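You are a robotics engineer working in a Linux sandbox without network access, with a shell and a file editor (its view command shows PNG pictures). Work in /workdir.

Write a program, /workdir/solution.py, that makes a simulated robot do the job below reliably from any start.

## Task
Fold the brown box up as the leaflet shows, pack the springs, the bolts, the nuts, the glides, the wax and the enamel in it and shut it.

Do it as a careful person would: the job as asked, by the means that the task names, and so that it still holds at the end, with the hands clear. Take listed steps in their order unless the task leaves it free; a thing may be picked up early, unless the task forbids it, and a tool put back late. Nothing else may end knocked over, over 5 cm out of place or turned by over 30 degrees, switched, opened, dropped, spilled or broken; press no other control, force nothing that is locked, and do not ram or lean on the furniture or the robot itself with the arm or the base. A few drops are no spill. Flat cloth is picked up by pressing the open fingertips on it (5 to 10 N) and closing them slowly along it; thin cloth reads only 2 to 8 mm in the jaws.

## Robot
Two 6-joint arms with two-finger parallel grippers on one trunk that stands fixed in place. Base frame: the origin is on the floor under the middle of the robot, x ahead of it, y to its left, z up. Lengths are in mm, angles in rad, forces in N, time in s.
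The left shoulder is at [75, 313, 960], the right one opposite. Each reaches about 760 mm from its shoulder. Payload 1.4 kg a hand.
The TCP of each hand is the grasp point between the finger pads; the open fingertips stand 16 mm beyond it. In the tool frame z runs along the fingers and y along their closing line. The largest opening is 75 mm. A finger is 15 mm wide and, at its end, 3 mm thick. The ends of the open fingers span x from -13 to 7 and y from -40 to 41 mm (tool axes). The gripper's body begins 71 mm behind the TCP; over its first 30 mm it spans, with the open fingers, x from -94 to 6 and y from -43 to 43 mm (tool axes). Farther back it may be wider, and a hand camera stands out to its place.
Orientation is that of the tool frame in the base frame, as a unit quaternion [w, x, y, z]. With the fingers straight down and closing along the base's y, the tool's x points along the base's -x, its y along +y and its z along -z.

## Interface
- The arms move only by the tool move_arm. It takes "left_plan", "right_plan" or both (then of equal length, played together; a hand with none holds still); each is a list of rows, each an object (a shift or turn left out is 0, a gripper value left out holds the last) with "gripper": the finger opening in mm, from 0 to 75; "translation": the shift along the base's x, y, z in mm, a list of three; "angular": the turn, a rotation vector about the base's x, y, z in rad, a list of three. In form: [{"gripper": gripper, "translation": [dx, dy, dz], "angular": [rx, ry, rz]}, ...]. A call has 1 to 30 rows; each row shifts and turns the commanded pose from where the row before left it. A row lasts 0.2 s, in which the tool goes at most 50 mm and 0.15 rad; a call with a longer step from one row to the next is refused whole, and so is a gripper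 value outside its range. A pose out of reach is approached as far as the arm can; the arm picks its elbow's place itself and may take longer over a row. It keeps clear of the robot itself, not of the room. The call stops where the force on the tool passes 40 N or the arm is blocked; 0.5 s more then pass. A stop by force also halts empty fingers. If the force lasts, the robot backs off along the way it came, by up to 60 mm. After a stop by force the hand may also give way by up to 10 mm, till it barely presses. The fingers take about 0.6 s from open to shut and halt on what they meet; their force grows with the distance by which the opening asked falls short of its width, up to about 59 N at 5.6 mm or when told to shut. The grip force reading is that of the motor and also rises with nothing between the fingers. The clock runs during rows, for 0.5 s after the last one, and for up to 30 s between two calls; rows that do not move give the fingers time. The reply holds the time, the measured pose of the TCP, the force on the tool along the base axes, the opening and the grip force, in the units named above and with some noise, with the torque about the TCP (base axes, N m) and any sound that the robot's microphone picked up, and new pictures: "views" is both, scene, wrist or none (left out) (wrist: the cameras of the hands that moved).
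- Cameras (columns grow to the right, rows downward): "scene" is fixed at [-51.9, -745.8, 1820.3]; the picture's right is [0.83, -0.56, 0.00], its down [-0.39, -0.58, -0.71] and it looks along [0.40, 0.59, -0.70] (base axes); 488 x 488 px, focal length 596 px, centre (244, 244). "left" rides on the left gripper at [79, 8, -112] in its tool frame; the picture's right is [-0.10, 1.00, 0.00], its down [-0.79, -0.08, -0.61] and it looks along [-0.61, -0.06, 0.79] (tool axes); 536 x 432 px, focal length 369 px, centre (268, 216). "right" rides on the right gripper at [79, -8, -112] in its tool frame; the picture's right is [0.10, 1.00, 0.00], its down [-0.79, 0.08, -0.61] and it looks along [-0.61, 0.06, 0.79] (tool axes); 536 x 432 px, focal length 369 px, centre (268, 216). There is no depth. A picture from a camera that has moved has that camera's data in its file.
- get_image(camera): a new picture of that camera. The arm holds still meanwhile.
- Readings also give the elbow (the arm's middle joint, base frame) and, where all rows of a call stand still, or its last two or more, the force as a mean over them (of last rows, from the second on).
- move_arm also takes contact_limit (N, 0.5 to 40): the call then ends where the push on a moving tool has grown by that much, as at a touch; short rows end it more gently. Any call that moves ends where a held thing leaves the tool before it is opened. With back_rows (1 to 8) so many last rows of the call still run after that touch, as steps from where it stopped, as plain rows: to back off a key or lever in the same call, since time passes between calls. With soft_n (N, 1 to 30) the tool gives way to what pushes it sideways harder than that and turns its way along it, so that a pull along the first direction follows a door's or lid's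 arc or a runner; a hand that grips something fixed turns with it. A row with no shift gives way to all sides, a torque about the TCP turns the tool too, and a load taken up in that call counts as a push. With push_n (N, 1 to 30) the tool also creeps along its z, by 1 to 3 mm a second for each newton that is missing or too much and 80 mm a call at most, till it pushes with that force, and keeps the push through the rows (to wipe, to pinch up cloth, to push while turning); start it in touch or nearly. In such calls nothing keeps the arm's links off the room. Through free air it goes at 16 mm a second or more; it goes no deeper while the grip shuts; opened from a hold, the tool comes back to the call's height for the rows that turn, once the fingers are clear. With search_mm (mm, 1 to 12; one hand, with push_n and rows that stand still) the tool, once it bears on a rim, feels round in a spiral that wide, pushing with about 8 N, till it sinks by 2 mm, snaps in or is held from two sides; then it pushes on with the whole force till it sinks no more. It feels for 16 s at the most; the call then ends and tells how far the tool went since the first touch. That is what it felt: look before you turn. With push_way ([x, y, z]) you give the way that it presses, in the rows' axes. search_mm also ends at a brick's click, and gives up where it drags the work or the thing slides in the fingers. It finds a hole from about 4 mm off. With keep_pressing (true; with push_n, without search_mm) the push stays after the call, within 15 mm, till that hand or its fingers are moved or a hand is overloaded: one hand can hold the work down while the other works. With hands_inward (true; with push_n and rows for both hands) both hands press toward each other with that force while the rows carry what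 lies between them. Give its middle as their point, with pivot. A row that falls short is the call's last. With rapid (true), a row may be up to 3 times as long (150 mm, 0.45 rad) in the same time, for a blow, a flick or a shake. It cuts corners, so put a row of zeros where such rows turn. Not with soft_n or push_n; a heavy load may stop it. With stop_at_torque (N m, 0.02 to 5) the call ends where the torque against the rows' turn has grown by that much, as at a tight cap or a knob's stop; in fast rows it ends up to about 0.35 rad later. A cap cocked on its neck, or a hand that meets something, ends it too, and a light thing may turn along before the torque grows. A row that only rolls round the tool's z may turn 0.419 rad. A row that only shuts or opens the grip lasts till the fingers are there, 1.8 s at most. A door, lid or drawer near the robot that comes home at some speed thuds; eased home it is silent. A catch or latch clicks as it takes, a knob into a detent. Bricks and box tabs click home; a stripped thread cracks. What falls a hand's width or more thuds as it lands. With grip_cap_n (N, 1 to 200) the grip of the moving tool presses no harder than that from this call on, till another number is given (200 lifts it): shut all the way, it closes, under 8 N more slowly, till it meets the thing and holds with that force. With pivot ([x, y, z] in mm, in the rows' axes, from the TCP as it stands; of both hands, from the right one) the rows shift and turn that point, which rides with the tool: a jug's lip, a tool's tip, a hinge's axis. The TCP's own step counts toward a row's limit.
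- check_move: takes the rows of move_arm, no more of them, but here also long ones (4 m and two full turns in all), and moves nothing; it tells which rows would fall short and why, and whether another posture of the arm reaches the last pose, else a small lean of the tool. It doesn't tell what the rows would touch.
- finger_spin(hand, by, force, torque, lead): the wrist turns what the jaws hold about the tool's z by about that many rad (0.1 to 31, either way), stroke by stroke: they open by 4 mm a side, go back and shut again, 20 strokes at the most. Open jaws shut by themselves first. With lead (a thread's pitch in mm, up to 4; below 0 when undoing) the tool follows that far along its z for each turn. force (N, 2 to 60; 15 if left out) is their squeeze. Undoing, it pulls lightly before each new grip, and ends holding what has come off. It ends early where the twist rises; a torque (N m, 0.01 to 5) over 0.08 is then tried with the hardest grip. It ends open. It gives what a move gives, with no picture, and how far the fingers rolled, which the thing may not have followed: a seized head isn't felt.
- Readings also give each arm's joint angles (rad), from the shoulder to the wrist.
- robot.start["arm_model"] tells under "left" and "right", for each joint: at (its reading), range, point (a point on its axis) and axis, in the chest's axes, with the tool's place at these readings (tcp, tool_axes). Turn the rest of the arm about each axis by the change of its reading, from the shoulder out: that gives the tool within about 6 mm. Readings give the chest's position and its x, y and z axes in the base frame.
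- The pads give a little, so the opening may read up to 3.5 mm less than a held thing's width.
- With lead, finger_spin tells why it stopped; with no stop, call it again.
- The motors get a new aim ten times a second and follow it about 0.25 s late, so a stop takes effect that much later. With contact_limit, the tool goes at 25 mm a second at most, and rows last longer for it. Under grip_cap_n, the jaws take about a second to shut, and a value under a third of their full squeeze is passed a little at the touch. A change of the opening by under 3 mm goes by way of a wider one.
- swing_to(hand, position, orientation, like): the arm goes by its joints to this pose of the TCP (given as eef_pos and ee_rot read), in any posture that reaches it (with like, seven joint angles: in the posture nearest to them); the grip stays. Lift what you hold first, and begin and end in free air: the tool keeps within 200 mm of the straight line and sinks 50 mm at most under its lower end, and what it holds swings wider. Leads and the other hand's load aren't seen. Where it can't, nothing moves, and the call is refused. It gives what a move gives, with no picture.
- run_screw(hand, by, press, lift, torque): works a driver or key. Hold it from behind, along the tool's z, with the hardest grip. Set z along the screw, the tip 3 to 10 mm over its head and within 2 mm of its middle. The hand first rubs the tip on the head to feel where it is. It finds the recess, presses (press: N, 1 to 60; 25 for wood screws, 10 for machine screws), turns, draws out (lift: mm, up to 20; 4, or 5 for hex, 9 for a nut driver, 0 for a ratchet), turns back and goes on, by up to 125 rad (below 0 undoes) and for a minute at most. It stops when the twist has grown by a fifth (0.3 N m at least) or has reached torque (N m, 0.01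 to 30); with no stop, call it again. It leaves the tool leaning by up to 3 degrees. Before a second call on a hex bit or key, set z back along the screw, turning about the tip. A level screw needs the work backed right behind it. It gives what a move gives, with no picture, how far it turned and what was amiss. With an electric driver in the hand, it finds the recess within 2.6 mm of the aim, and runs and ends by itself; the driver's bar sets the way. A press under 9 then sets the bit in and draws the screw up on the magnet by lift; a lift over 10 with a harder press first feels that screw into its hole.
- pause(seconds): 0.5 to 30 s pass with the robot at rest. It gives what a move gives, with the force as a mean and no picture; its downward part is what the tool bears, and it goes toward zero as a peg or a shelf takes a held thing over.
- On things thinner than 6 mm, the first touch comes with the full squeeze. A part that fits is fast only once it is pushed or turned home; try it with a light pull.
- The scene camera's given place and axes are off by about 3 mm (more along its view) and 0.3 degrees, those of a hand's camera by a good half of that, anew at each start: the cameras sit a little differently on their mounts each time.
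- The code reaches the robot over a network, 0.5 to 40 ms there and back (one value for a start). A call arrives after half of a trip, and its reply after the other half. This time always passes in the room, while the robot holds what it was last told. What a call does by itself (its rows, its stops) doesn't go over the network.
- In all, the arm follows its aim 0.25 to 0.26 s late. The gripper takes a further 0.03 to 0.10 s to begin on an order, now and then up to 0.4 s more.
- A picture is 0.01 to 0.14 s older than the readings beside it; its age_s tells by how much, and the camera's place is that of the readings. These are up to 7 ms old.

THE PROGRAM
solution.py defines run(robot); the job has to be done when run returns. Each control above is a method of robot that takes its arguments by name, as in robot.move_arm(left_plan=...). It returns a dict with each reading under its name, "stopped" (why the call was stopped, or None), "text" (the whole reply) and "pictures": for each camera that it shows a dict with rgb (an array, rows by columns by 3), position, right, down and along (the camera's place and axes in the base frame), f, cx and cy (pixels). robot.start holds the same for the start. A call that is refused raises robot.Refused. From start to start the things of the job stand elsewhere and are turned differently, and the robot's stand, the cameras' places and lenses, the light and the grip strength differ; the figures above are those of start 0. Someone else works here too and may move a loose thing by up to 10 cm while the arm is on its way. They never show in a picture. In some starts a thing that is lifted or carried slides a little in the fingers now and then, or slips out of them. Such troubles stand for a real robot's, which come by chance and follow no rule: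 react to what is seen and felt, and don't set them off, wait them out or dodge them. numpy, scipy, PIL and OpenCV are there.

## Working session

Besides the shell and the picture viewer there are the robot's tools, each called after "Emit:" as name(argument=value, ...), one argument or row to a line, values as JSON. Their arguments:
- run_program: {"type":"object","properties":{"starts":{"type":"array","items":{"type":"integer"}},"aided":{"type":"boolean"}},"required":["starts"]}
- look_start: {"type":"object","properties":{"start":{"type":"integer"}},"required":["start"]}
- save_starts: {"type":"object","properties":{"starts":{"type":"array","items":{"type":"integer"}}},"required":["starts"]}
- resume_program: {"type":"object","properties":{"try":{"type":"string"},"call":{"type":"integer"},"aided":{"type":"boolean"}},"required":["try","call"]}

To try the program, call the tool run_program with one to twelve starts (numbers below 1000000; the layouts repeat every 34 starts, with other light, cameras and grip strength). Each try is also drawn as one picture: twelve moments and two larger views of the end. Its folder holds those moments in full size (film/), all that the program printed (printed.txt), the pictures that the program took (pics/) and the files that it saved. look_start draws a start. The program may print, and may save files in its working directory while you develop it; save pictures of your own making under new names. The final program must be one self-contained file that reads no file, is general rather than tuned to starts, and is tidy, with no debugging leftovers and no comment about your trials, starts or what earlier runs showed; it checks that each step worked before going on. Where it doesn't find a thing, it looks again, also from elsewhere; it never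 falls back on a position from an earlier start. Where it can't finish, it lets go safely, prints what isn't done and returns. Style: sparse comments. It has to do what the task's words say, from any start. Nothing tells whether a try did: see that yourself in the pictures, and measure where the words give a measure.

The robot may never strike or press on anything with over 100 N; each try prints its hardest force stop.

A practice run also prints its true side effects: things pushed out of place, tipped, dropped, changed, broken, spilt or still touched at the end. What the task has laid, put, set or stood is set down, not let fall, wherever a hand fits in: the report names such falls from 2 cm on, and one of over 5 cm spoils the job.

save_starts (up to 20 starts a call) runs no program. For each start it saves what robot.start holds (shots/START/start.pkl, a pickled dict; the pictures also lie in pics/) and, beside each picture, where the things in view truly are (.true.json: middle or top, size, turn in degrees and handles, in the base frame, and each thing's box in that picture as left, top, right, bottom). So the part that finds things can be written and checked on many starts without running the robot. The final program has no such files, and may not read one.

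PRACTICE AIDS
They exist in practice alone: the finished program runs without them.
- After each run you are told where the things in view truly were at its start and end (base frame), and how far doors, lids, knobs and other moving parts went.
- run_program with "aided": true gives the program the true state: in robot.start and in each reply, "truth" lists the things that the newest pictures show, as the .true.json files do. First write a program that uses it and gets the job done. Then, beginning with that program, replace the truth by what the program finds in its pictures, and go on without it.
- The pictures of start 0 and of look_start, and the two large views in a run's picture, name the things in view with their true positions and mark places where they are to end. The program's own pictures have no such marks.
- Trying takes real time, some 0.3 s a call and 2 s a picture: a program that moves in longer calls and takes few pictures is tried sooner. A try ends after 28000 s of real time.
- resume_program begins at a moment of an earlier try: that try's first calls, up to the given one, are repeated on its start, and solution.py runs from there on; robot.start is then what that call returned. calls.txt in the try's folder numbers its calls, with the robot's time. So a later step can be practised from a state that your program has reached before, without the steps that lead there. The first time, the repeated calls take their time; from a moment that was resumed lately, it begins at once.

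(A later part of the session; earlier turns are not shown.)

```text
27 close glides true [-165. -471.   10.] err [ 0.7 -0.1 -1.2] yaw 0 tilt 1/0
   fit wax 1 [ 565.7 -397.5  749.1] tilt 0 misfit 0.10
28 close wax true [  98. -555.   -2.] err [ 2.5 -0.7  0.1] yaw -0 tilt 0/0
   fit enamel 1 [ 400.2 -340.3  760.1] tilt 4 misfit 0.44
29 close enamel true [ -66. -499.    9.] err [1.1 0.9 0.1] yaw 0 tilt 4/0

start 3: the program ran to its end; ended at 136 s after 31 calls; force stops 0; side effects: none; picture: runs/052_start3/film.png
truly, at the start (base frame, mm): brown box middle [501.0, 48.0, 752.0], turned 179.0 degrees; springs middle [638.0, 366.0, 759.0], turned -161.0 degrees; brown box inside top [501.0, 47.0, 754.0], turned 179.0 degrees; bolts middle [393.0, 432.0, 755.0], turned 101.0 degrees; nuts middle [313.0, 43.0, 755.0], turned 102.0 degrees; glides middle [352.0, -410.0, 761.0], turned -78.0 degrees; wax middle [434.0, -475.0, 756.0], turned -141.0 degrees; enamel middle [518.0, -392.0, 760.0], turned 175.0 degrees; brown box right lid wing middle [377.0, -194.0, 752.0], turned to 0.0 degrees (shut 90.0, open 0.0); brown box lid middle [495.0, -193.0, 752.0], turned to 0.0 degrees (shut 90.0, open 0.0); brown box lid flap middle [492.0, -306.0, 752.0], turned to 0.0 degrees (shut 90.0, open 0.0); brown box right back ear middle [370.0, -71.0, 752.0], turned to 0.0 degrees (shut 90.0, open 0.0); brown box back wall middle [498.0, -75.0, 752.0], turned to -0.0 degrees (shut 90.0, open 0.0); packing board middle [499.0, -33.0, 745.0], turned -91.0 degrees; brown box left lid wing middle [613.0, -199.0, 752.0], turned to 0.0 degrees (shut 90.0, open 0.0); brown box right side middle [373.0, 51.0, 752.0], turned to 0.0 degrees (shut 90.0, open 0.0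)
truly, at the end (base frame, mm): brown box middle [501.0, 48.0, 752.0], turned 179.0 degrees; springs middle [638.0, 366.0, 759.0], turned -161.0 degrees; brown box inside top [501.0, 47.0, 754.0], turned 179.0 degrees; bolts middle [393.0, 432.0, 755.0], turned 101.0 degrees; nuts middle [313.0, 43.0, 755.0], turned 102.0 degrees; glides middle [352.0, -410.0, 761.0], turned -78.0 degrees; wax middle [434.0, -475.0, 756.0], turned -141.0 degrees; enamel middle [518.0, -392.0, 760.0], turned 175.0 degrees; brown box lid flap middle [492.0, -306.0, 752.0], turned to 0.0 degrees (shut 90.0, open 0.0); brown box lid middle [495.0, -193.0, 752.0], turned to 0.0 degrees (shut 90.0, open 0.0); brown box left lid wing middle [613.0, -199.0, 752.0], turned to 0.0 degrees (shut 90.0, open 0.0); brown box right lid wing middle [377.0, -194.0, 752.0], turned to 0.0 degrees (shut 90.0, open 0.0); brown box back wall middle [498.0, -75.0, 752.0], turned to -0.0 degrees (shut 90.0, open 0.0); brown box left back ear middle [626.0, -77.0, 752.0], turned to 0.0 degrees (shut 90.0, open 0.0); brown box right back ear middle [370.0, -71.0, 752.0], turned to 0.0 degrees (shut 90.0, open 0.0); packing board middle [499.0, -33.0, 745.0], turned -91.0 degrees
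truly, parts that move: brown box right lid wing turns from 90 (shut) to 0 (open) degrees: 0 at the start, 0 to 0 on the way, 0 at the end; brown box lid turns from 90 (shut) to 0 (open) degrees: 0 at the start, 0 to 0 on the way, 0 at the end; brown box lid flap turns from 90 (shut) to 0 (open) degrees: 0 at the start, 0 to 0 on the way, 0 at the end; brown box right back ear turns from 90 (shut) to 0 (open) degrees: 0 at the start, 0 to 0 on the way, 0 at the end; brown box back wall turns from 90 (shut) to 0 (open) degrees: -0 at the start, -0 to -0 on the way, -0 at the end; brown box left lid wing turns from 90 (shut) to 0 (open) degrees: 0 at the start, 0 to 0 on the way, 0 at the end; brown box right side turns from 90 (shut) to 0 (open) degrees: 0 at the start, 0 to 0 on the way, 0 at the end; brown box right front ear turns from 90 (shut) to 0 (open) degrees: -0 at the start, -0 to -0 on the way, -0 at the end
  1.9 -1.5  0.  -0.1 -0. ] [ 0.1  0.  -0.4  0.4]
  cal 0 ['155/3.0', '162/2.2', '167/2.0', '227/1.1', '191/1.1', '189/3.2', '193/2.1', '95/2.1', '83/4.0'] [-0.2 -0.8  0.  -2.2 -2.7 -2.5 -6.9  8.6  0.6  0.  -0.2  0.4  0.6  1.8 -1.4 -0.  -0.1 -0. ] [ 0.   0.  -0.3  0.3]
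  cal 9 ['126/1.8', '137/1.2', '146/1.3', '215/1.1', '170/1.5', '151/2.7'] [-0.1  0.  -0.2  0.7 -0.8  0.5  1.   6.4 -3.8 -0.  -1.3 -0.4 -1.2 -0.3 -0.7 -0.  -0.  -0. ] [-0.1  0.2 -0.1  0.1]
  cal 1.5 ['121/1.8', '134/1.3', '142/1.7', '214/1.5', '167/1.0', '149/3.0', '163/2.0', '79/2.2', '87/3.0'] [-0.2  0.1 -0.3  0.5 -1.   0.4  0.4  6.1 -2.3 -0.1 -1.3 -0.4 -1.2 -0.2 -0.5 -0.  -0.1 -0. ] [-0.1  0.1  0.   0.1]
  cal 0 ['122/1.7', '134/1.1', '142/1.9', '214/1.6', '167/0.9', '149/3.3', '164/1.8', '79/1.9', '87/3.2'] [-0.1  0.1 -0.3  0.6 -1.   0.4  0.4  5.9 -2.6 -0.1 -1.3 -0.4 -1.2 -0.2 -0.5  0.  -0.1 -0. ] [-0.1  0.1  0.   0. ]
   fit springs 2 [641.3 373.9 751.8] tilt 14 misfit 0.72
   fit bolts 2 [394.4 437.6 755.3] tilt 11 misfit 0.28
   fit nuts 1 [306.9  48.6 749.5] tilt 1 misfit 0.28
   fit glides 2 [ 347.9 -403.9  759.4] tilt 4 misfit 0.48
   fit wax 1 [ 431.  -472.4  755.4] tilt 21 misfit 0.16
   fit enamel 4 [ 516.5 -386.6  758.5] tilt 21 misfit 0.50
23  springs true [131.4 320.3   8. ] err [ 3.1  3.  -7.2] yaw 0 tilt 14/0
23  bolts true [-114.7  382.1    4. ] err [ 0.6 -1.7  0.3] yaw 2 tilt 11/11
23  nuts true [-187.9   -8.3    4. ] err [-3.1 -2.6 -5.5] yaw 87 tilt 1/20
23  glides true [-141.  -460.5   10. ] err [ 3.2 -1.6 -1.6] yaw 0 tilt 4/0
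23  wax true [ -57.9 -524.1    5. ] err [ 5.  -4.3 -0.6] yaw 0 tilt 21/22
23  enamel true [  24.7 -439.6    9. ] err [ 5.7 -0.7 -1.5] yaw -0 tilt 21/0
24 look 147 moved [0. 0.] err [1.  0.6] -0.1 tilt 0 {} OFF {} NEW {}
   fit springs 1 [639.8 375.3 758.8] tilt 7 misfit 2.11
25 close springs None [638.0, 366.0, 759.0]
   fit bolts 1 [390.7 431.2 750. ] tilt 0 misfit 0.26
26 close bolts true [-114.7  382.1    4. ] err [-2.9 -8.2 -5. ] yaw 80 tilt 0/11
   fit nuts 1 [314.5  54.9 755.7] tilt 90 misfit 2.03
27 close nuts None [313.0, 43.0, 755.0]
   fit glides 1 [ 352.9 -404.2  753.9] tilt 3 misfit 0.62
29 close glides true [-141.  -460.5   10. ] err [ 8.3 -1.8 -7.1] yaw -2 tilt 3/0
   fit wax 1 [ 430.7 -470.1  755. ] tilt 20 misfit 0.23
30 close wax true [ -57.9 -524.1    5. ] err [ 4.7 -2.  -1. ] yaw -0 tilt 20/22
   fit enamel 1 [ 517.4 -386.9  758.3] tilt 2 misfit 0.37
31 close enamel true [  24.7 -439.6    9. ] err [ 6.6 -0.9 -1.7] yaw 0 tilt 2/0

start 5: the program ran to its end; ended at 135 s after 31 calls; force stops 0; side effects: none; picture: runs/052_start5/film.png
truly, at the start (base frame, mm): brown box middle [448.0, 120.0, 752.0], turned 179.0 degrees; springs middle [564.0, 471.0, 758.0], turned 59.0 degrees; brown box inside top [448.0, 118.0, 754.0], turned 179.0 degrees; bolts middle [439.0, 493.0, 756.0], turned -153.0 degrees; nuts middle [305.0, 469.0, 760.0], turned 158.0 degrees; glides middle [621.0, -261.0, 758.0], turned 49.0 degrees; wax middle [437.0, -403.0, 756.0], turned 175.0 degrees; enamel middle [293.0, -344.0, 760.0], turned 86.0 degrees; brown box right front ear middle [322.0, 245.0, 752.0], turned to -0.0 degrees (shut 90.0, open 0.0); brown box right side middle [319.0, 122.0, 752.0], turned to 0.0 degrees (shut 90.0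, open 0.0); brown box front wall middle [450.0, 243.0, 752.0], turned to -0.0 degrees (shut 90.0, open 0.0); brown box wall top middle [450.0, 273.0, 752.0], turned to 0.0 degrees (shut 90.0, open 0.0); brown box inner wall middle [451.0, 302.0, 752.0], turned to 0.0 degrees (shut 90.0, open 0.0); brown box right back ear middle [317.0, 0.0, 752.0], turned to 0.0 degrees (shut 90.0, open 0.0); packing board middle [446.0, 38.0, 745.0], turned -91.0 degrees; brown box lid flap middle [441.0, -235.0, 752.0], turned to 0.0 degrees (shut 90.0, open 0.0)
truly, at the end (base frame, mm): brown box middle [448.0, 120.0, 752.0], turned 179.0 degrees; springs middle [564.0, 471.0, 758.0], turned 59.0 degrees; brown box inside top [448.0, 118.0, 754.0], turned 179.0 degrees; bolts middle [439.0, 493.0, 756.0], turned -153.0 degrees; nuts middle [305.0, 469.0, 760.0], turned 158.0 degrees; glides middle [621.0, -261.0, 758.0], turned 49.0 degrees; wax middle [437.0, -403.0, 756.0], turned 175.0 degrees; enamel middle [293.0, -344.0, 760.0], turned 86.0 degrees; brown box lid flap middle [441.0, -235.0, 752.0], turned to 0.0 degrees (shut 90.0, open 0.0); brown box right lid wing middle [325.0, -123.0, 752.0], turned to 0.0 degrees (shut 90.0, open 0.0); brown box lid middle [443.0, -122.0, 752.0], turned to 0.0 degrees (shut 90.0, open 0.0); brown box inner wall middle [451.0, 302.0, 752.0], turned to 0.0 degrees (shut 90.0, open 0.0); brown box right front ear middle [322.0, 245.0, 752.0], turned to -0.0 degrees (shut 90.0, open 0.0); brown box wall top middle [450.0, 273.0, 752.0], turned to 0.0 degrees (shut 90.0, open 0.0); brown box front wall middle [450.0, 243.0, 752.0], turned to -0.0 degrees (shut 90.0, open 0.0); brown box right back ear middle [317.0, 0.0, 752.0], turned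 to 0.0 degrees (shut 90.0, open 0.0)
truly, parts that move: brown box right front ear turns from 90 (shut) to 0 (open) degrees: -0 at the start, -0 to -0 on the way, -0 at the end; brown box right side turns from 90 (shut) to 0 (open) degrees: 0 at the start, 0 to 0 on the way, 0 at the end; brown box front wall turns from 90 (shut) to 0 (open) degrees: -0 at the start, -0 to -0 on the way, -0 at the end; brown box wall top turns from 90 (shut) to 0 (open) degrees: 0 at the start, 0 to 0 on the way, 0 at the end; brown box inner wall turns from 90 (shut) to 0 (open) degrees: 0 at the start, 0 to 0 on the way, 0 at the end; brown box right back ear turns from 90 (shut) to 0 (open) degrees: 0 at the start, 0 to 0 on the way, 0 at the end; brown box lid flap turns from 90 (shut) to 0 (open) degrees: 0 at the start, 0 to 0 on the way, 0 at the end; brown box right lid wing turns from 90 (shut) to 0 (open) degrees: 0 at the start, 0 to 0 on the way, 0 at the end
'169/2.8', '207/2.9', '183/0.8', '147/2.5', '166/2.9', '89/2.4', '76/4.6'] [ 0.1 -0.2  0.4  2.8  1.4  2.1 10.5  1.5 -2.7 -0.2 -0.9 -0.2 -1.2 -2.7 -0.2 -0.1 -0.1  0.1] [-0.4 -0.4  0.1  0.1]
  cal 9 ['130/2.5', '122/2.1', '141/1.5', '213/1.7', '155/1.8', '166/3.5'] [-0.1 -0.1 -0.9  0.8 -1.8 -1.4 -2.5 -0.1 -6.1  0.  -1.2 -0.3 -0.9 -1.2  0.9  0.  -0.1  0. ] [-0.1  0.   0.1  0. ]
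  cal 1.5 ['133/2.4', '122/1.9', '139/1.8', '213/2.9', '155/1.1', '167/4.3', '157/2.8', '87/2.4', '70/1.7'] [-0.1  0.2 -0.9  0.4 -1.9 -1.5 -3.9 -0.3 -3.  -0.1 -1.1 -0.3 -0.8 -1.2  0.9  0.  -0.1  0. ] [-0.   0.1  0.1  0.1]
  cal 0 ['133/2.3', '122/1.7', '139/1.9', '213/3.3', '155/1.1', '167/4.8', '157/2.5', '87/2.3', '70/1.7'] [-0.1  0.3 -0.9  0.4 -2.  -1.5 -4.  -0.7 -3.  -0.1 -1.1 -0.3 -0.9 -1.2  1.   0.1 -0.1  0. ] [-0.1  0.   0.2  0. ]
   fit springs 2 [555.  475.5 756.3] tilt 20 misfit 0.81
   fit bolts 3 [433.4 496.2 753.1] tilt 15 misfit 0.43
   fit nuts 2 [298.5 472.4 757.9] tilt 35 misfit 0.45
   fit glides 3 [ 620.8 -259.1  755. ] tilt 17 misfit 0.21
   fit wax 1 [ 434.4 -402.3  756.4] tilt 24 misfit 0.16
   fit enamel 2 [ 289.9 -344.6  760.2] tilt 14 misfit 0.36
23  springs true [109.9 353.    7. ] err [-1.2  2.9 -1.7] yaw -2 tilt 20/11
23  bolts true [-15.5 372.8   5. ] err [ 2.3  2.1 -2.9] yaw -1 tilt 15/12
23  nuts true [-149.1  346.5    9. ] err [ 1.3  2.7 -2.1] yaw 1 tilt 35/0
23  glides true [ 179.6 -377.9    7. ] err [ 5.1  0.2 -3. ] yaw -2 tilt 17/16
23  wax true [  -1.9 -523.1    5. ] err [ 2.2 -0.4  0.4] yaw 0 tilt 24/25
23  enamel true [-146.9 -466.6    9. ] err [ 2.  -1.2  0.2] yaw 0 tilt 14/0
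24 look 154 moved [0. 0.] err [1.1 0.4] -0.0 tilt 0 {} OFF {} NEW {}
   fit springs 1 [561.2 477.2 757. ] tilt 14 misfit 1.14
25 close springs true [109.9 353.    7. ] err [ 5.   4.8 -1. ] yaw -0 tilt 14/11
   fit bolts 1 [431.7 496.6 754.9] tilt 15 misfit 0.16
26 close bolts true [-15.5 372.8   5. ] err [ 0.6  2.5 -1.1] yaw -2 tilt 15/12
   fit nuts 1 [297.6 470.9 760. ] tilt 3 misfit 0.32
27 close nuts true [-149.1  346.5    9. ] err [ 0.5  1.3 -0. ] yaw -0 tilt 3/0
   fit glides 1 [ 618.  -260.1  757.1] tilt 17 misfit 0.12
29 close glides true [ 179.6 -377.9    7. ] err [ 2.4 -0.7 -0.9] yaw -2 tilt 17/16
   fit wax 1 [ 434.1 -402.6  756.1] tilt 22 misfit 0.20
30 close wax true [  -1.9 -523.1    5. ] err [ 1.9 -0.7  0.1] yaw 0 tilt 22/25
   fit enamel 1 [ 290.4 -342.9  759.8] tilt 2 misfit 0.33
31 close enamel true [-146.9 -466.6    9. ] err [ 2.5  0.6 -0.2] yaw 0 tilt 2/0

start 7: the program ran to its end; ended at 132 s after 31 calls; force stops 0; side effects: none; picture: runs/052_start7/film.png
truly, at the start (base frame, mm): brown box middle [360.0, 38.0, 752.0], turned -180.0 degrees; springs middle [524.0, 380.0, 759.0], turned -98.0 degrees; brown box inside top [360.0, 36.0, 754.0], turned -180.0 degrees; bolts middle [369.0, 407.0, 756.0], turned 153.0 degrees; nuts middle [183.0, 248.0, 759.0], turned -155.0 degrees; glides middle [287.0, -369.0, 761.0], turned -173.0 degrees; wax middle [242.0, -497.0, 749.0], turned -29.0 degrees; enamel middle [356.0, -434.0, 760.0], turned -13.0 degrees; brown box back wall middle [360.0, -86.0, 752.0], turned to -0.0 degrees (shut 90.0, open 0.0); brown box lid middle [361.0, -204.0, 752.0], turned to 0.0 degrees (shut 90.0, open 0.0); brown box right back ear middle [232.0, -86.0, 752.0], turned to 0.0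 degrees (shut 90.0, open 0.0); brown box right lid wing middle [243.0, -208.0, 752.0], turned to 0.0 degrees (shut 90.0, open 0.0); packing board middle [360.0, -44.0, 745.0], turned -90.0 degrees; brown box lid flap middle [362.0, -317.0, 752.0], turned to 0.0 degrees (shut 90.0, open 0.0); brown box left lid wing middle [479.0, -206.0, 752.0], turned to 0.0 degrees (shut 90.0, open 0.0); brown box right side middle [231.0, 37.0, 752.0], turned to 0.0 degrees (shut 90.0, open 0.0)
truly, at the end (base frame, mm): brown box middle [360.0, 38.0, 752.0], turned -180.0 degrees; springs middle [524.0, 380.0, 759.0], turned -98.0 degrees; brown box inside top [360.0, 36.0, 754.0], turned -180.0 degrees; bolts middle [369.0, 407.0, 756.0], turned 153.0 degrees; nuts middle [183.0, 248.0, 759.0], turned -155.0 degrees; glides middle [287.0, -369.0, 761.0], turned -173.0 degrees; enamel middle [356.0, -434.0, 760.0], turned -13.0 degrees; brown box lid flap middle [362.0, -317.0, 752.0], turned to 0.0 degrees (shut 90.0, open 0.0); brown box lid middle [361.0, -204.0, 752.0], turned to 0.0 degrees (shut 90.0, open 0.0); brown box right lid wing middle [243.0, -208.0, 752.0], turned to 0.0 degrees (shut 90.0, open 0.0); brown box left lid wing middle [479.0, -206.0, 752.0], turned to 0.0 degrees (shut 90.0, open 0.0); brown box inner wall middle [358.0, 220.0, 752.0], turned to 0.0 degrees (shut 90.0, open 0.0); brown box back wall middle [360.0, -86.0, 752.0], turned to -0.0 degrees (shut 90.0, open 0.0); brown box wall top middle [358.0, 191.0, 752.0], turned to -0.0 degrees (shut 90.0, open 0.0); brown box right back ear middle [232.0, -86.0, 752.0], turned to 0.0 degrees (shut 90.0, open 0.0); brown box left back ear middle [488.0, -84.0, 752.0], turned to 0.0 degrees (shut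 90.0, open 0.0)
truly, parts that move: brown box back wall turns from 90 (shut) to 0 (open) degrees: -0 at the start, -0 to -0 on the way, -0 at the end; brown box lid turns from 90 (shut) to 0 (open) degrees: 0 at the start, 0 to 0 on the way, 0 at the end; brown box right back ear turns from 90 (shut) to 0 (open) degrees: 0 at the start, 0 to 0 on the way, 0 at the end; brown box right lid wing turns from 90 (shut) to 0 (open) degrees: 0 at the start, 0 to 0 on the way, 0 at the end; brown box lid flap turns from 90 (shut) to 0 (open) degrees: 0 at the start, 0 to 0 on the way, 0 at the end; brown box left lid wing turns from 90 (shut) to 0 (open) degrees: 0 at the start, 0 to 0 on the way, 0 at the end; brown box right side turns from 90 (shut) to 0 (open) degrees: 0 at the start, 0 to 0 on the way, 0 at the end; brown box inner wall turns from 90 (shut) to 0 (open) degrees: 0 at the start, 0 to 0 on the way, 0 at the end
0.1] [-0.3  0.1 -0.1 -0.1]
  cal 0 ['146/3.1', '142/2.5', '172/2.7', '216/1.5', '207/1.3', '179/3.9', '193/3.6', '87/2.2', '83/5.3'] [-0.   0.  -0.3 -0.7 -1.2 -0.2 -3.9  6.6  0.7  0.1 -0.6  0.1  2.   1.1  1.8 -0.  -0.2 -0.1] [-0.3  0.1 -0.1 -0.1]
  cal 9 ['121/2.0', '127/1.8', '145/1.7', '192/2.0', '162/2.3', '168/2.0'] [ 0.1 -0.7 -0.4 -0.3  3.  -0.9 -7.  11.8 -1.2  0.  -0.4  0.2 -0.7  0.1  2.3 -0.   0.  -0. ] [-0.1  0.   0.2 -0.1]
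  cal 1.5 ['121/1.9', '131/1.5', '146/2.0', '194/2.5', '163/1.7', '170/3.2', '146/3.5', '73/2.6', '69/0.9'] [ 0.1 -0.5 -0.3 -0.6  3.  -0.9 -7.2 11.2  0.1  0.1 -0.5  0.2 -0.7  0.1  2.5  0.   0.   0. ] [-0.1  0.   0.5 -0.1]
  cal 0 ['121/1.9', '132/1.4', '146/2.1', '195/2.6', '163/1.8', '170/3.3', '145/3.5', '73/2.6', '69/0.7'] [ 0.1 -0.4 -0.3 -0.5  3.  -0.9 -7.2 10.8 -0.1  0.1 -0.5  0.3 -0.8  0.2  2.5  0.   0.   0. ] [-0.1  0.   0.5 -0.1]
   fit springs 1 [520.7 384.8 760.2] tilt 22 misfit 0.37
   fit bolts 2 [364.6 412.1 757. ] tilt 22 misfit 0.54
   fit nuts 1 [175.8 253.1 758.3] tilt 22 misfit 0.32
   fit glides 3 [ 281.1 -364.   757.6] tilt 4 misfit 0.54
   fit wax 1 [ 234.1 -492.4  749.2] tilt 0 misfit 0.34
   fit enamel 2 [ 352. -431.  759.] tilt 2 misfit 0.42
23  springs true [164. 342.   8.] err [ 4.1 -0.7  1.2] yaw -4 tilt 22/0
23  bolts true [  9. 369.   5.] err [3.1 0.2 1. ] yaw -1 tilt 22/13
23  nuts true [-177.  210.    8.] err [-0.3  1.1 -0.7] yaw 3 tilt 22/24
23  glides true [ -73. -407.   10.] err [-1.7  0.5 -3.4] yaw -0 tilt 4/0
23  wax true [-118. -535.   -2.] err [-4.2  0.3  0.2] yaw -0 tilt 0/0
23  enamel true [  -4. -472.    9.] err [-0.1 -1.9 -1. ] yaw -0 tilt 2/0
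24 look 182 moved [0. 0.] err [ 0.5 -1.1] 0.0 tilt 0 {} OFF {} NEW {}
   fit springs 1 [519.5 387.3 759.8] tilt 3 misfit 0.81
25 close springs true [164. 342.   8.] err [2.9 1.8 0.8] yaw 0 tilt 3/0
   fit bolts 1 [366.2 413.1 755.7] tilt 13 misfit 0.21
26 close bolts true [  9. 369.   5.] err [ 4.7  1.3 -0.3] yaw -2 tilt 13/13
   fit nuts 1 [178.5 252.7 755.4] tilt 24 misfit 0.84
27 close nuts true [-177.  210.    8.] err [ 2.4  0.6 -3.6] yaw 1 tilt 24/24
   fit glides 1 [ 283.5 -365.2  756.4] tilt 1 misfit 0.31
29 close glides true [ -73. -407.   10.] err [ 0.7 -0.7 -4.6] yaw 1 tilt 1/0
   fit wax 1 [ 235.6 -494.3  748.9] tilt 2 misfit 0.19
30 close wax true [-118. -535.   -2.] err [-2.7 -1.6 -0.1] yaw -0 tilt 2/0
   fit enamel 1 [ 349.4 -431.1  760. ] tilt 3 misfit 0.26
31 close enamel true [  -4. -472.    9.] err [-2.7 -1.9 -0. ] yaw 0 tilt 3/0

start 9: the program ran to its end; ended at 136 s after 31 calls; force stops 0; side effects: none; picture: runs/052_start9/film.png
truly, at the start (base frame, mm): brown box middle [510.0, 47.0, 752.0], turned -180.0 degrees; springs middle [648.0, 335.0, 759.0], turned -41.0 degrees; brown box inside top [510.0, 46.0, 754.0], turned -180.0 degrees; bolts middle [365.0, 267.0, 761.0], turned -21.0 degrees; nuts middle [492.0, 395.0, 760.0], turned 104.0 degrees; glides middle [619.0, -457.0, 761.0], turned -139.0 degrees; wax middle [475.0, -371.0, 760.0], turned -54.0 degrees; enamel middle [329.0, -279.0, 755.0], turned 14.0 degrees; brown box right lid wing middle [394.0, -198.0, 752.0], turned to 0.0 degrees (shut 90.0, open 0.0); brown box right back ear middle [383.0, -76.0, 752.0], turned to 0.0 degrees (shut 90.0, open 0.0); brown box lid middle [512.0, -194.0, 752.0], turned to 0.0 degrees (shut 90.0, open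 0.0); brown box back wall middle [511.0, -76.0, 752.0], turned to -0.0 degrees (shut 90.0, open 0.0); brown box lid flap middle [513.0, -307.0, 752.0], turned to 0.0 degrees (shut 90.0, open 0.0); packing board middle [511.0, -34.0, 745.0], turned -90.0 degrees; brown box right side middle [382.0, 46.0, 752.0], turned to 0.0 degrees (shut 90.0, open 0.0); brown box left lid wing middle [630.0, -196.0, 752.0], turned to 0.0 degrees (shut 90.0, open 0.0)
truly, at the end (base frame, mm): brown box middle [510.0, 47.0, 752.0], turned -180.0 degrees; springs middle [648.0, 335.0, 759.0], turned -41.0 degrees; brown box inside top [510.0, 46.0, 754.0], turned -180.0 degrees; bolts middle [365.0, 267.0, 761.0], turned -21.0 degrees; nuts middle [492.0, 395.0, 760.0], turned 104.0 degrees; glides middle [619.0, -457.0, 761.0], turned -139.0 degrees; wax middle [475.0, -371.0, 760.0], turned -54.0 degrees; enamel middle [329.0, -279.0, 755.0], turned 14.0 degrees; brown box right lid wing middle [394.0, -198.0, 752.0], turned to 0.0 degrees (shut 90.0, open 0.0); brown box lid flap middle [513.0, -307.0, 752.0], turned to 0.0 degrees (shut 90.0, open 0.0); brown box lid middle [512.0, -194.0, 752.0], turned to 0.0 degrees (shut 90.0, open 0.0); brown box right back ear middle [383.0, -76.0, 752.0], turned to 0.0 degrees (shut 90.0, open 0.0); brown box back wall middle [511.0, -76.0, 752.0], turned to -0.0 degrees (shut 90.0, open 0.0); packing board middle [511.0, -34.0, 745.0], turned -90.0 degrees; brown box left lid wing middle [630.0, -196.0, 752.0], turned to 0.0 degrees (shut 90.0, open 0.0); brown box right side middle [382.0, 46.0, 752.0], turned to 0.0 degrees (shut 90.0, open 0.0)
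truly, parts that move: brown box right lid wing turns from 90 (shut) to 0 (open) degrees: 0 at the start, 0 to 0 on the way, 0 at the end; brown box right back ear turns from 90 (shut) to 0 (open) degrees: 0 at the start, 0 to 0 on the way, 0 at the end; brown box lid turns from 90 (shut) to 0 (open) degrees: 0 at the start, 0 to 0 on the way, 0 at the end; brown box back wall turns from 90 (shut) to 0 (open) degrees: -0 at the start, -0 to -0 on the way, -0 at the end; brown box lid flap turns from 90 (shut) to 0 (open) degrees: 0 at the start, 0 to 0 on the way, 0 at the end; brown box right side turns from 90 (shut) to 0 (open) degrees: 0 at the start, 0 to 0 on the way, 0 at the end; brown box left lid wing turns from 90 (shut) to 0 (open) degrees: 0 at the start, 0 to 0 on the way, 0 at the end; brown box right front ear turns from 90 (shut) to 0 (open) degrees: -0 at the start, -0 to -0 on the way, -0 at the end
 -0.1  0.4  1.   0.6  0.1 -0.1 -0. ] [ 0.2 -0.1 -0.2  0.1]
  cal 0 ['92/3.6', '131/2.5', '80/3.6', '112/1.9', '132/1.5', '152/2.4', '119/4.0', '78/3.7', '67/3.6'] [ 0.  -0.3  0.2  2.9  1.3  1.5 14.3 -8.4 -3.8 -0.1 -0.8 -0.   0.3  1.   0.5  0.1 -0.1 -0. ] [ 0.2 -0.1 -0.3  0.1]
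  cal 9 ['136/2.3', '130/3.6', '141/1.0', '212/1.1', '156/1.4', '166/2.1'] [ 0.  -0.5 -0.4 -1.4  0.5 -1.2 -5.9 -3.3 -2.8  0.1 -0.8  0.  -0.3  3.3  0.5 -0.   0.1 -0.1] [ 0.4  0.5 -0.3 -0.1]
  cal 1.5 ['144/2.2', '134/3.2', '142/1.2', '213/1.6', '161/1.7', '166/2.7', '165/1.7', '73/2.2', '67/2.8'] [ 0.  -0.4 -0.4 -1.4  0.5 -1.3 -6.2 -3.3 -2.6  0.2 -0.8  0.  -0.3  3.3  0.7 -0.   0.1 -0.1] [ 0.3  0.6 -0.1 -0. ]
  cal 0 ['145/2.2', '135/3.1', '142/1.2', '213/1.5', '161/1.7', '166/2.9', '164/1.7', '73/2.2', '67/2.8'] [-0.  -0.5 -0.4 -1.4  0.5 -1.3 -6.2 -3.2 -2.6  0.2 -0.7  0.  -0.4  3.4  0.7 -0.   0.1 -0.1] [ 0.3  0.5 -0.1 -0.1]
   fit springs 3 [653.6 330.  753.6] tilt 5 misfit 1.03
   fit bolts 2 [362.8 263.  763.4] tilt 87 misfit 0.49
   fit nuts 2 [490.9 391.3 758.2] tilt 3 misfit 0.44
   fit glides 3 [ 620.1 -463.8  759.7] tilt 1 misfit 0.36
   fit wax 3 [ 476.  -375.7  758.5] tilt 2 misfit 0.39
   fit enamel 1 [ 325.5 -283.6  755.1] tilt 22 misfit 0.07
23  springs true [138. 288.   8.] err [ 9.2 -1.6 -5.4] yaw 1 tilt 5/0
23  bolts true [-145.  220.   10.] err [0.8 1.5 2.4] yaw -1 tilt 87/0
23  nuts true [-18. 348.   9.] err [ 3.   0.9 -1.8] yaw -3 tilt 3/0
23  glides true [ 109. -504.   10.] err [-1.3 -3.2 -1.3] yaw -3 tilt 1/0
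23  wax true [ -35. -418.    9.] err [-0.7  0.  -1.5] yaw 0 tilt 2/0
23  enamel true [-181. -326.    4.] err [-4.6  1.3  0.1] yaw -0 tilt 22/25
24 look 145 moved [0. 0.] err [0.4 0.4] -0.0 tilt 0 {} OFF {} NEW {}
   fit springs 1 [645.  338.  762.1] tilt 8 misfit 1.62
25 close springs None [648.0, 335.0, 759.0]
   fit bolts 1 [362.7 260.7 758. ] tilt 2 misfit 0.19
26 close bolts true [-145.  220.   10.] err [ 0.7 -0.7 -3. ] yaw -0 tilt 2/0
   fit nuts 1 [487.2 389.9 767. ] tilt 88 misfit 0.29
27 close nuts true [-18. 348.   9.] err [-0.7 -0.4  7. ] yaw -2 tilt 88/0
   fit glides 1 [ 619.2 -463.3  759.6] tilt 2 misfit 0.20
29 close glides true [ 109. -504.   10.] err [-2.2 -2.6 -1.4] yaw -3 tilt 2/0
   fit wax 1 [ 477.  -374.3  760.2] tilt 15 misfit 0.31
30 close wax true [ -35. -418.    9.] err [0.2 1.4 0.2] yaw 0 tilt 15/0
   fit enamel 1 [ 328.3 -283.1  755.7] tilt 25 misfit 0.04
31 close enamel true [-181. -326.    4.] err [-1.7  1.8  0.7] yaw -0 tilt 25/25

start 12: the program ran to its end; ended at 133 s after 31 calls; force stops 0; side effects: none; picture: runs/052_start12/film.png
truly, at the start (base frame, mm): brown box middle [503.0, 51.0, 752.0], turned -180.0 degrees; springs middle [451.0, 367.0, 759.0], turned 10.0 degrees; brown box inside top [503.0, 49.0, 754.0], turned -180.0 degrees; bolts middle [613.0, 410.0, 758.0], turned 166.0 degrees; nuts middle [352.0, 413.0, 757.0], turned -15.0 degrees; glides middle [401.0, -392.0, 761.0], turned 67.0 degrees; wax middle [515.0, -474.0, 756.0], turned 64.0 degrees; enamel middle [410.0, -473.0, 756.0], turned -135.0 degrees; brown box right front ear middle [374.0, 173.0, 752.0], turned to -0.0 degrees (shut 90.0, open 0.0); brown box right side middle [375.0, 50.0, 752.0], turned to 0.0 degrees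 (shut 90.0, open 0.0); brown box front wall middle [502.0, 174.0, 752.0], turned to -0.0 degrees (shut 90.0, open 0.0); brown box wall top middle [502.0, 204.0, 752.0], turned to 0.0 degrees (shut 90.0, open 0.0); brown box inner wall middle [502.0, 234.0, 752.0], turned to 0.0 degrees (shut 90.0, open 0.0); brown box right back ear middle [375.0, -72.0, 752.0], turned to 0.0 degrees (shut 90.0, open 0.0); brown box lid flap middle [505.0, -304.0, 752.0], turned to 0.0 degrees (shut 90.0, open 0.0); brown box right lid wing middle [386.0, -194.0, 752.0], turned to 0.0 degrees (shut 90.0, open 0.0)
truly, at the end (base frame, mm): brown box middle [503.0, 51.0, 752.0], turned -180.0 degrees; springs middle [451.0, 367.0, 759.0], turned 10.0 degrees; brown box inside top [503.0, 49.0, 754.0], turned -180.0 degrees; bolts middle [613.0, 410.0, 758.0], turned 166.0 degrees; nuts middle [352.0, 413.0, 757.0], turned -15.0 degrees; glides middle [401.0, -392.0, 761.0], turned 67.0 degrees; wax middle [515.0, -474.0, 756.0], turned 64.0 degrees; enamel middle [410.0, -473.0, 756.0], turned -135.0 degrees; brown box lid flap middle [505.0, -304.0, 752.0], turned to 0.0 degrees (shut 90.0, open 0.0); brown box right lid wing middle [386.0, -194.0, 752.0], turned to 0.0 degrees (shut 90.0, open 0.0); brown box lid middle [504.0, -190.0, 752.0], turned to 0.0 degrees (shut 90.0, open 0.0); brown box left lid wing middle [622.0, -193.0, 752.0], turned to 0.0 degrees (shut 90.0, open 0.0); brown box right front ear middle [374.0, 173.0, 752.0], turned to -0.0 degrees (shut 90.0, open 0.0); brown box inner wall middle [502.0, 234.0, 752.0], turned to 0.0 degrees (shut 90.0, open 0.0); brown box wall top middle [502.0, 204.0, 752.0], turned to 0.0 degrees (shut 90.0, open 0.0); brown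 box right back ear middle [375.0, -72.0, 752.0], turned to 0.0 degrees (shut 90.0, open 0.0)
truly, parts that move: brown box right front ear turns from 90 (shut) to 0 (open) degrees: -0 at the start, -0 to -0 on the way, -0 at the end; brown box right side turns from 90 (shut) to 0 (open) degrees: 0 at the start, 0 to 0 on the way, 0 at the end; brown box front wall turns from 90 (shut) to 0 (open) degrees: -0 at the start, -0 to -0 on the way, -0 at the end; brown box wall top turns from 90 (shut) to 0 (open) degrees: 0 at the start, 0 to 0 on the way, 0 at the end; brown box inner wall turns from 90 (shut) to 0 (open) degrees: 0 at the start, 0 to 0 on the way, 0 at the end; brown box right back ear turns from 90 (shut) to 0 (open) degrees: 0 at the start, 0 to 0 on the way, 0 at the end; brown box lid flap turns from 90 (shut) to 0 (open) degrees: 0 at the start, 0 to 0 on the way, 0 at the end; brown box right lid wing turns from 90 (shut) to 0 (open) degrees: 0 at the start, 0 to 0 on the way, 0 at the end
-0.  -0.1  0. ] [ 0.2 -0.1 -0.2  0.1]
  cal 0 ['152/3.4', '159/2.5', '172/3.4', '204/1.9', '194/1.1', '170/2.2', '174/2.9', '74/2.9', '93/4.5'] [ 0.1 -0.1 -0.2  4.1 -0.2  0.3 26.5  6.  -5.7 -0.1 -1.  -0.2  0.5 -1.   1.7 -0.1 -0.1  0. ] [ 0.2 -0.1 -0.2  0.1]
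  cal 9 ['147/2.9', '129/4.2', '150/1.2', '194/1.7', '149/1.9', '169/3.2'] [-0.3  0.1 -0.9 -2.5 -2.7 -0.  -8.5  3.2 -3.1 -0.1 -1.1 -0.9  2.6  0.9  0.5 -0.1 -0.1 -0. ] [-0.1  0.2  0.2 -0.1]
  cal 1.5 ['152/2.7', '133/4.2', '156/1.1', '197/2.4', '152/1.4', '178/3.3', '181/1.1', '91/2.9', '83/2.7'] [-0.3  0.2 -0.9 -2.7 -2.9 -0.2 -9.5  3.5 -1.4 -0.2 -1.  -1.   2.5  0.9  0.7 -0.  -0.1 -0. ] [-0.2  0.1  0.4 -0. ]
  cal 0 ['152/2.9', '133/4.5', '156/0.9', '197/2.3', '152/1.3', '178/3.2', '181/1.3', '91/3.2', '83/2.5'] [-0.3  0.2 -0.9 -2.7 -3.  -0.2 -9.7  3.5 -1.5 -0.2 -1.  -1.1  2.4  1.   0.8 -0.  -0.1 -0. ] [-0.2  0.1  0.5 -0.1]
   fit springs 1 [460.9 375.3 758.9] tilt 19 misfit 0.86
   fit bolts 2 [621.7 410.4 758.1] tilt 26 misfit 0.80
   fit nuts 2 [359.1 416.6 755.4] tilt 35 misfit 0.46
   fit glides 1 [ 401.2 -388.8  768.8] tilt 88 misfit 0.46
   fit wax 2 [ 516.5 -473.3  755.9] tilt 20 misfit 0.22
   fit enamel 2 [ 412.9 -471.6  754. ] tilt 26 misfit 0.18
23  springs true [-52. 316.   8.] err [ 4.3  5.3 -0.1] yaw 18 tilt 19/0
23  bolts true [110. 359.   7.] err [ 3.  -2.3  0.1] yaw 4 tilt 26/20
23  nuts true [-151.  362.    6.] err [ 1.4  0.4 -1.6] yaw 1 tilt 35/30
23  glides true [-102. -443.   10.] err [-3.9  0.1  7.8] yaw 1 tilt 88/0
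23  wax true [  12. -525.    5.] err [-2.5 -2.2 -0.1] yaw -0 tilt 20/22
23  enamel true [ -93. -524.    5.] err [-1.1 -1.7 -2. ] yaw 0 tilt 26/28
24 look 140 moved [0. 0.] err [0.9 0.6] 0.0 tilt 0 {} OFF {} NEW {}
   fit springs 1 [489.4 384.3 758.7] tilt 33 misfit 3.02
25 close springs None [451.0, 367.0, 759.0]
   fit bolts 1 [622.9 413.6 757. ] tilt 19 misfit 0.09
26 close bolts true [110. 359.   7.] err [ 4.2  0.8 -1. ] yaw 0 tilt 19/20
   fit nuts 1 [359.4 414.3 755.7] tilt 23 misfit 0.59
27 close nuts true [-151.  362.    6.] err [ 1.8 -1.9 -1.3] yaw 9 tilt 23/30
   fit glides 1 [ 409.1 -389.   756.1] tilt 15 misfit 0.75
29 close glides true [-102. -443.   10.] err [ 4.  -0.1 -4.9] yaw 0 tilt 15/0
   fit wax 1 [ 516.8 -472.3  755.3] tilt 20 misfit 0.20
30 close wax true [  12. -525.    5.] err [-2.2 -1.3 -0.7] yaw -0 tilt 20/22
   fit enamel 1 [ 414.3 -471.   755. ] tilt 24 misfit 0.20
31 close enamel true [ -93. -524.    5.] err [ 0.3 -1.2 -1. ] yaw 0 tilt 24/28

start 13: the program ran to its end; ended at 131 s after 30 calls; force stops 0; side effects: none; picture: runs/052_start13/film.png
truly, at the start (base frame, mm): brown box middle [460.0, 102.0, 752.0], turned -180.0 degrees; springs middle [530.0, 480.0, 755.0], turned 61.0 degrees; brown box inside top [460.0, 100.0, 754.0], turned -180.0 degrees; bolts middle [401.0, 467.0, 757.0], turned 119.0 degrees; nuts middle [293.0, 324.0, 760.0], turned -147.0 degrees; glides middle [490.0, -369.0, 761.0], turned 28.0 degrees; wax middle [374.0, -441.0, 749.0], turned 167.0 degrees; enamel middle [276.0, -154.0, 755.0], turned 131.0 degrees; brown box right front ear middle [332.0, 224.0, 752.0], turned to -0.0 degrees (shut 90.0, open 0.0); brown box right side middle [332.0, 102.0, 752.0], turned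 to 0.0 degrees (shut 90.0, open 0.0); brown box lid flap middle [460.0, -253.0, 752.0], turned to 0.0 degrees (shut 90.0, open 0.0); brown box front wall middle [460.0, 225.0, 752.0], turned to -0.0 degrees (shut 90.0, open 0.0); brown box right back ear middle [332.0, -21.0, 752.0], turned to 0.0 degrees (shut 90.0, open 0.0); brown box wall top middle [460.0, 255.0, 752.0], turned to -0.0 degrees (shut 90.0, open 0.0); brown box inner wall middle [460.0, 284.0, 752.0], turned to 0.0 degrees (shut 90.0, open 0.0); brown box right lid wing middle [342.0, -143.0, 752.0], turned to 0.0 degrees (shut 90.0, open 0.0)
truly, at the end (base frame, mm): brown box middle [460.0, 102.0, 752.0], turned -180.0 degrees; springs middle [530.0, 480.0, 755.0], turned 61.0 degrees; brown box inside top [460.0, 100.0, 754.0], turned -180.0 degrees; bolts middle [401.0, 467.0, 757.0], turned 119.0 degrees; nuts middle [293.0, 324.0, 760.0], turned -147.0 degrees; glides middle [490.0, -369.0, 761.0], turned 28.0 degrees; enamel middle [276.0, -154.0, 755.0], turned 131.0 degrees; brown box right lid wing middle [342.0, -143.0, 752.0], turned to 0.0 degrees (shut 90.0, open 0.0); brown box right back ear middle [332.0, -21.0, 752.0], turned to 0.0 degrees (shut 90.0, open 0.0); brown box lid middle [460.0, -139.0, 752.0], turned to 0.0 degrees (shut 90.0, open 0.0); brown box lid flap middle [460.0, -253.0, 752.0], turned to 0.0 degrees (shut 90.0, open 0.0); brown box back wall middle [460.0, -21.0, 752.0], turned to -0.0 degrees (shut 90.0, open 0.0); packing board middle [460.0, 20.0, 745.0], turned -90.0 degrees; brown box right side middle [332.0, 102.0, 752.0], turned to 0.0 degrees (shut 90.0, open 0.0); brown box left lid wing middle [578.0, -143.0, 752.0], turned to 0.0 degrees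 (shut 90.0, open 0.0); brown box inner wall middle [460.0, 284.0, 752.0], turned to 0.0 degrees (shut 90.0, open 0.0)
truly, parts that move: brown box right front ear turns from 90 (shut) to 0 (open) degrees: -0 at the start, -0 to -0 on the way, -0 at the end; brown box right side turns from 90 (shut) to 0 (open) degrees: 0 at the start, 0 to 0 on the way, 0 at the end; brown box lid flap turns from 90 (shut) to 0 (open) degrees: 0 at the start, 0 to 0 on the way, 0 at the end; brown box front wall turns from 90 (shut) to 0 (open) degrees: -0 at the start, -0 to -0 on the way, -0 at the end; brown box right back ear turns from 90 (shut) to 0 (open) degrees: 0 at the start, 0 to 0 on the way, 0 at the end; brown box wall top turns from 90 (shut) to 0 (open) degrees: -0 at the start, -0 to -0 on the way, -0 at the end; brown box inner wall turns from 90 (shut) to 0 (open) degrees: 0 at the start, 0 to 0 on the way, 0 at the end; brown box right lid wing turns from 90 (shut) to 0 (open) degrees: 0 at the start, 0 to 0 on the way, 0 at the end
-3.  -0.  -1.   0.3 -0.1 -0.5 -1.1 -0.2  0.1 -0. ] [-0.2 -0.1 -0.4  0.4]
  cal 0 ['139/1.9', '161/2.6', '169/2.5', '203/1.4', '190/0.6', '168/3.8', '175/3.2', '86/1.3', '88/4.7'] [-0.1 -0.2  0.1  1.8 -1.1 -1.3 18.4 -1.3 -2.9 -0.  -1.   0.3 -0.1 -0.5 -1.  -0.2  0.1 -0. ] [-0.2 -0.1 -0.3  0.3]
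  cal 9 ['133/2.9', '129/1.3', '143/1.3', '227/1.5', '162/2.1', '177/1.7'] [-0.  -0.  -0.4  3.2 -0.  -2.1 19.1  1.3 -5.9 -0.  -1.1 -0.1  0.8  0.2 -5.1  0.   0.2 -0. ] [0.  0.2 0.1 0.2]
  cal 1.5 ['134/3.2', '123/1.2', '141/1.4', '226/2.3', '159/1.8', '168/2.2', '145/3.5', '70/2.2', '93/1.3'] [-0.1  0.1 -0.2  2.7 -0.2 -2.3 18.3  1.4 -3.1 -0.2 -1.1 -0.2  0.6  0.1 -4.8  0.   0.2  0. ] [-0.1  0.2  0.3  0.1]
  cal 0 ['134/3.5', '124/1.5', '141/1.5', '226/2.0', '157/1.5', '167/1.8', '145/3.9', '68/2.6', '93/1.0'] [-0.   0.1 -0.3  2.8 -0.2 -2.2 18.3  1.2 -3.4 -0.2 -1.1 -0.1  0.7  0.1 -5.   0.   0.2  0. ] [0.  0.1 0.2 0. ]
   fit springs 2 [538.7 478.1 756.3] tilt 13 misfit 2.16
   fit springs 1 [ 609.1 -593.6  764.5] tilt 85 misfit 1.57
   fit springs 1 [ 404.  -602.4  748. ] tilt 3 misfit 2.13
   fit bolts 2 [409.4 467.3 756.6] tilt 16 misfit 0.22
   fit nuts 1 [301.2 323.  760.4] tilt 0 misfit 0.24
   fit glides 3 [ 496.6 -370.7  758.8] tilt 8 misfit 0.41
   fit wax 2 [ 378.6 -442.2  749.4] tilt 1 misfit 0.16
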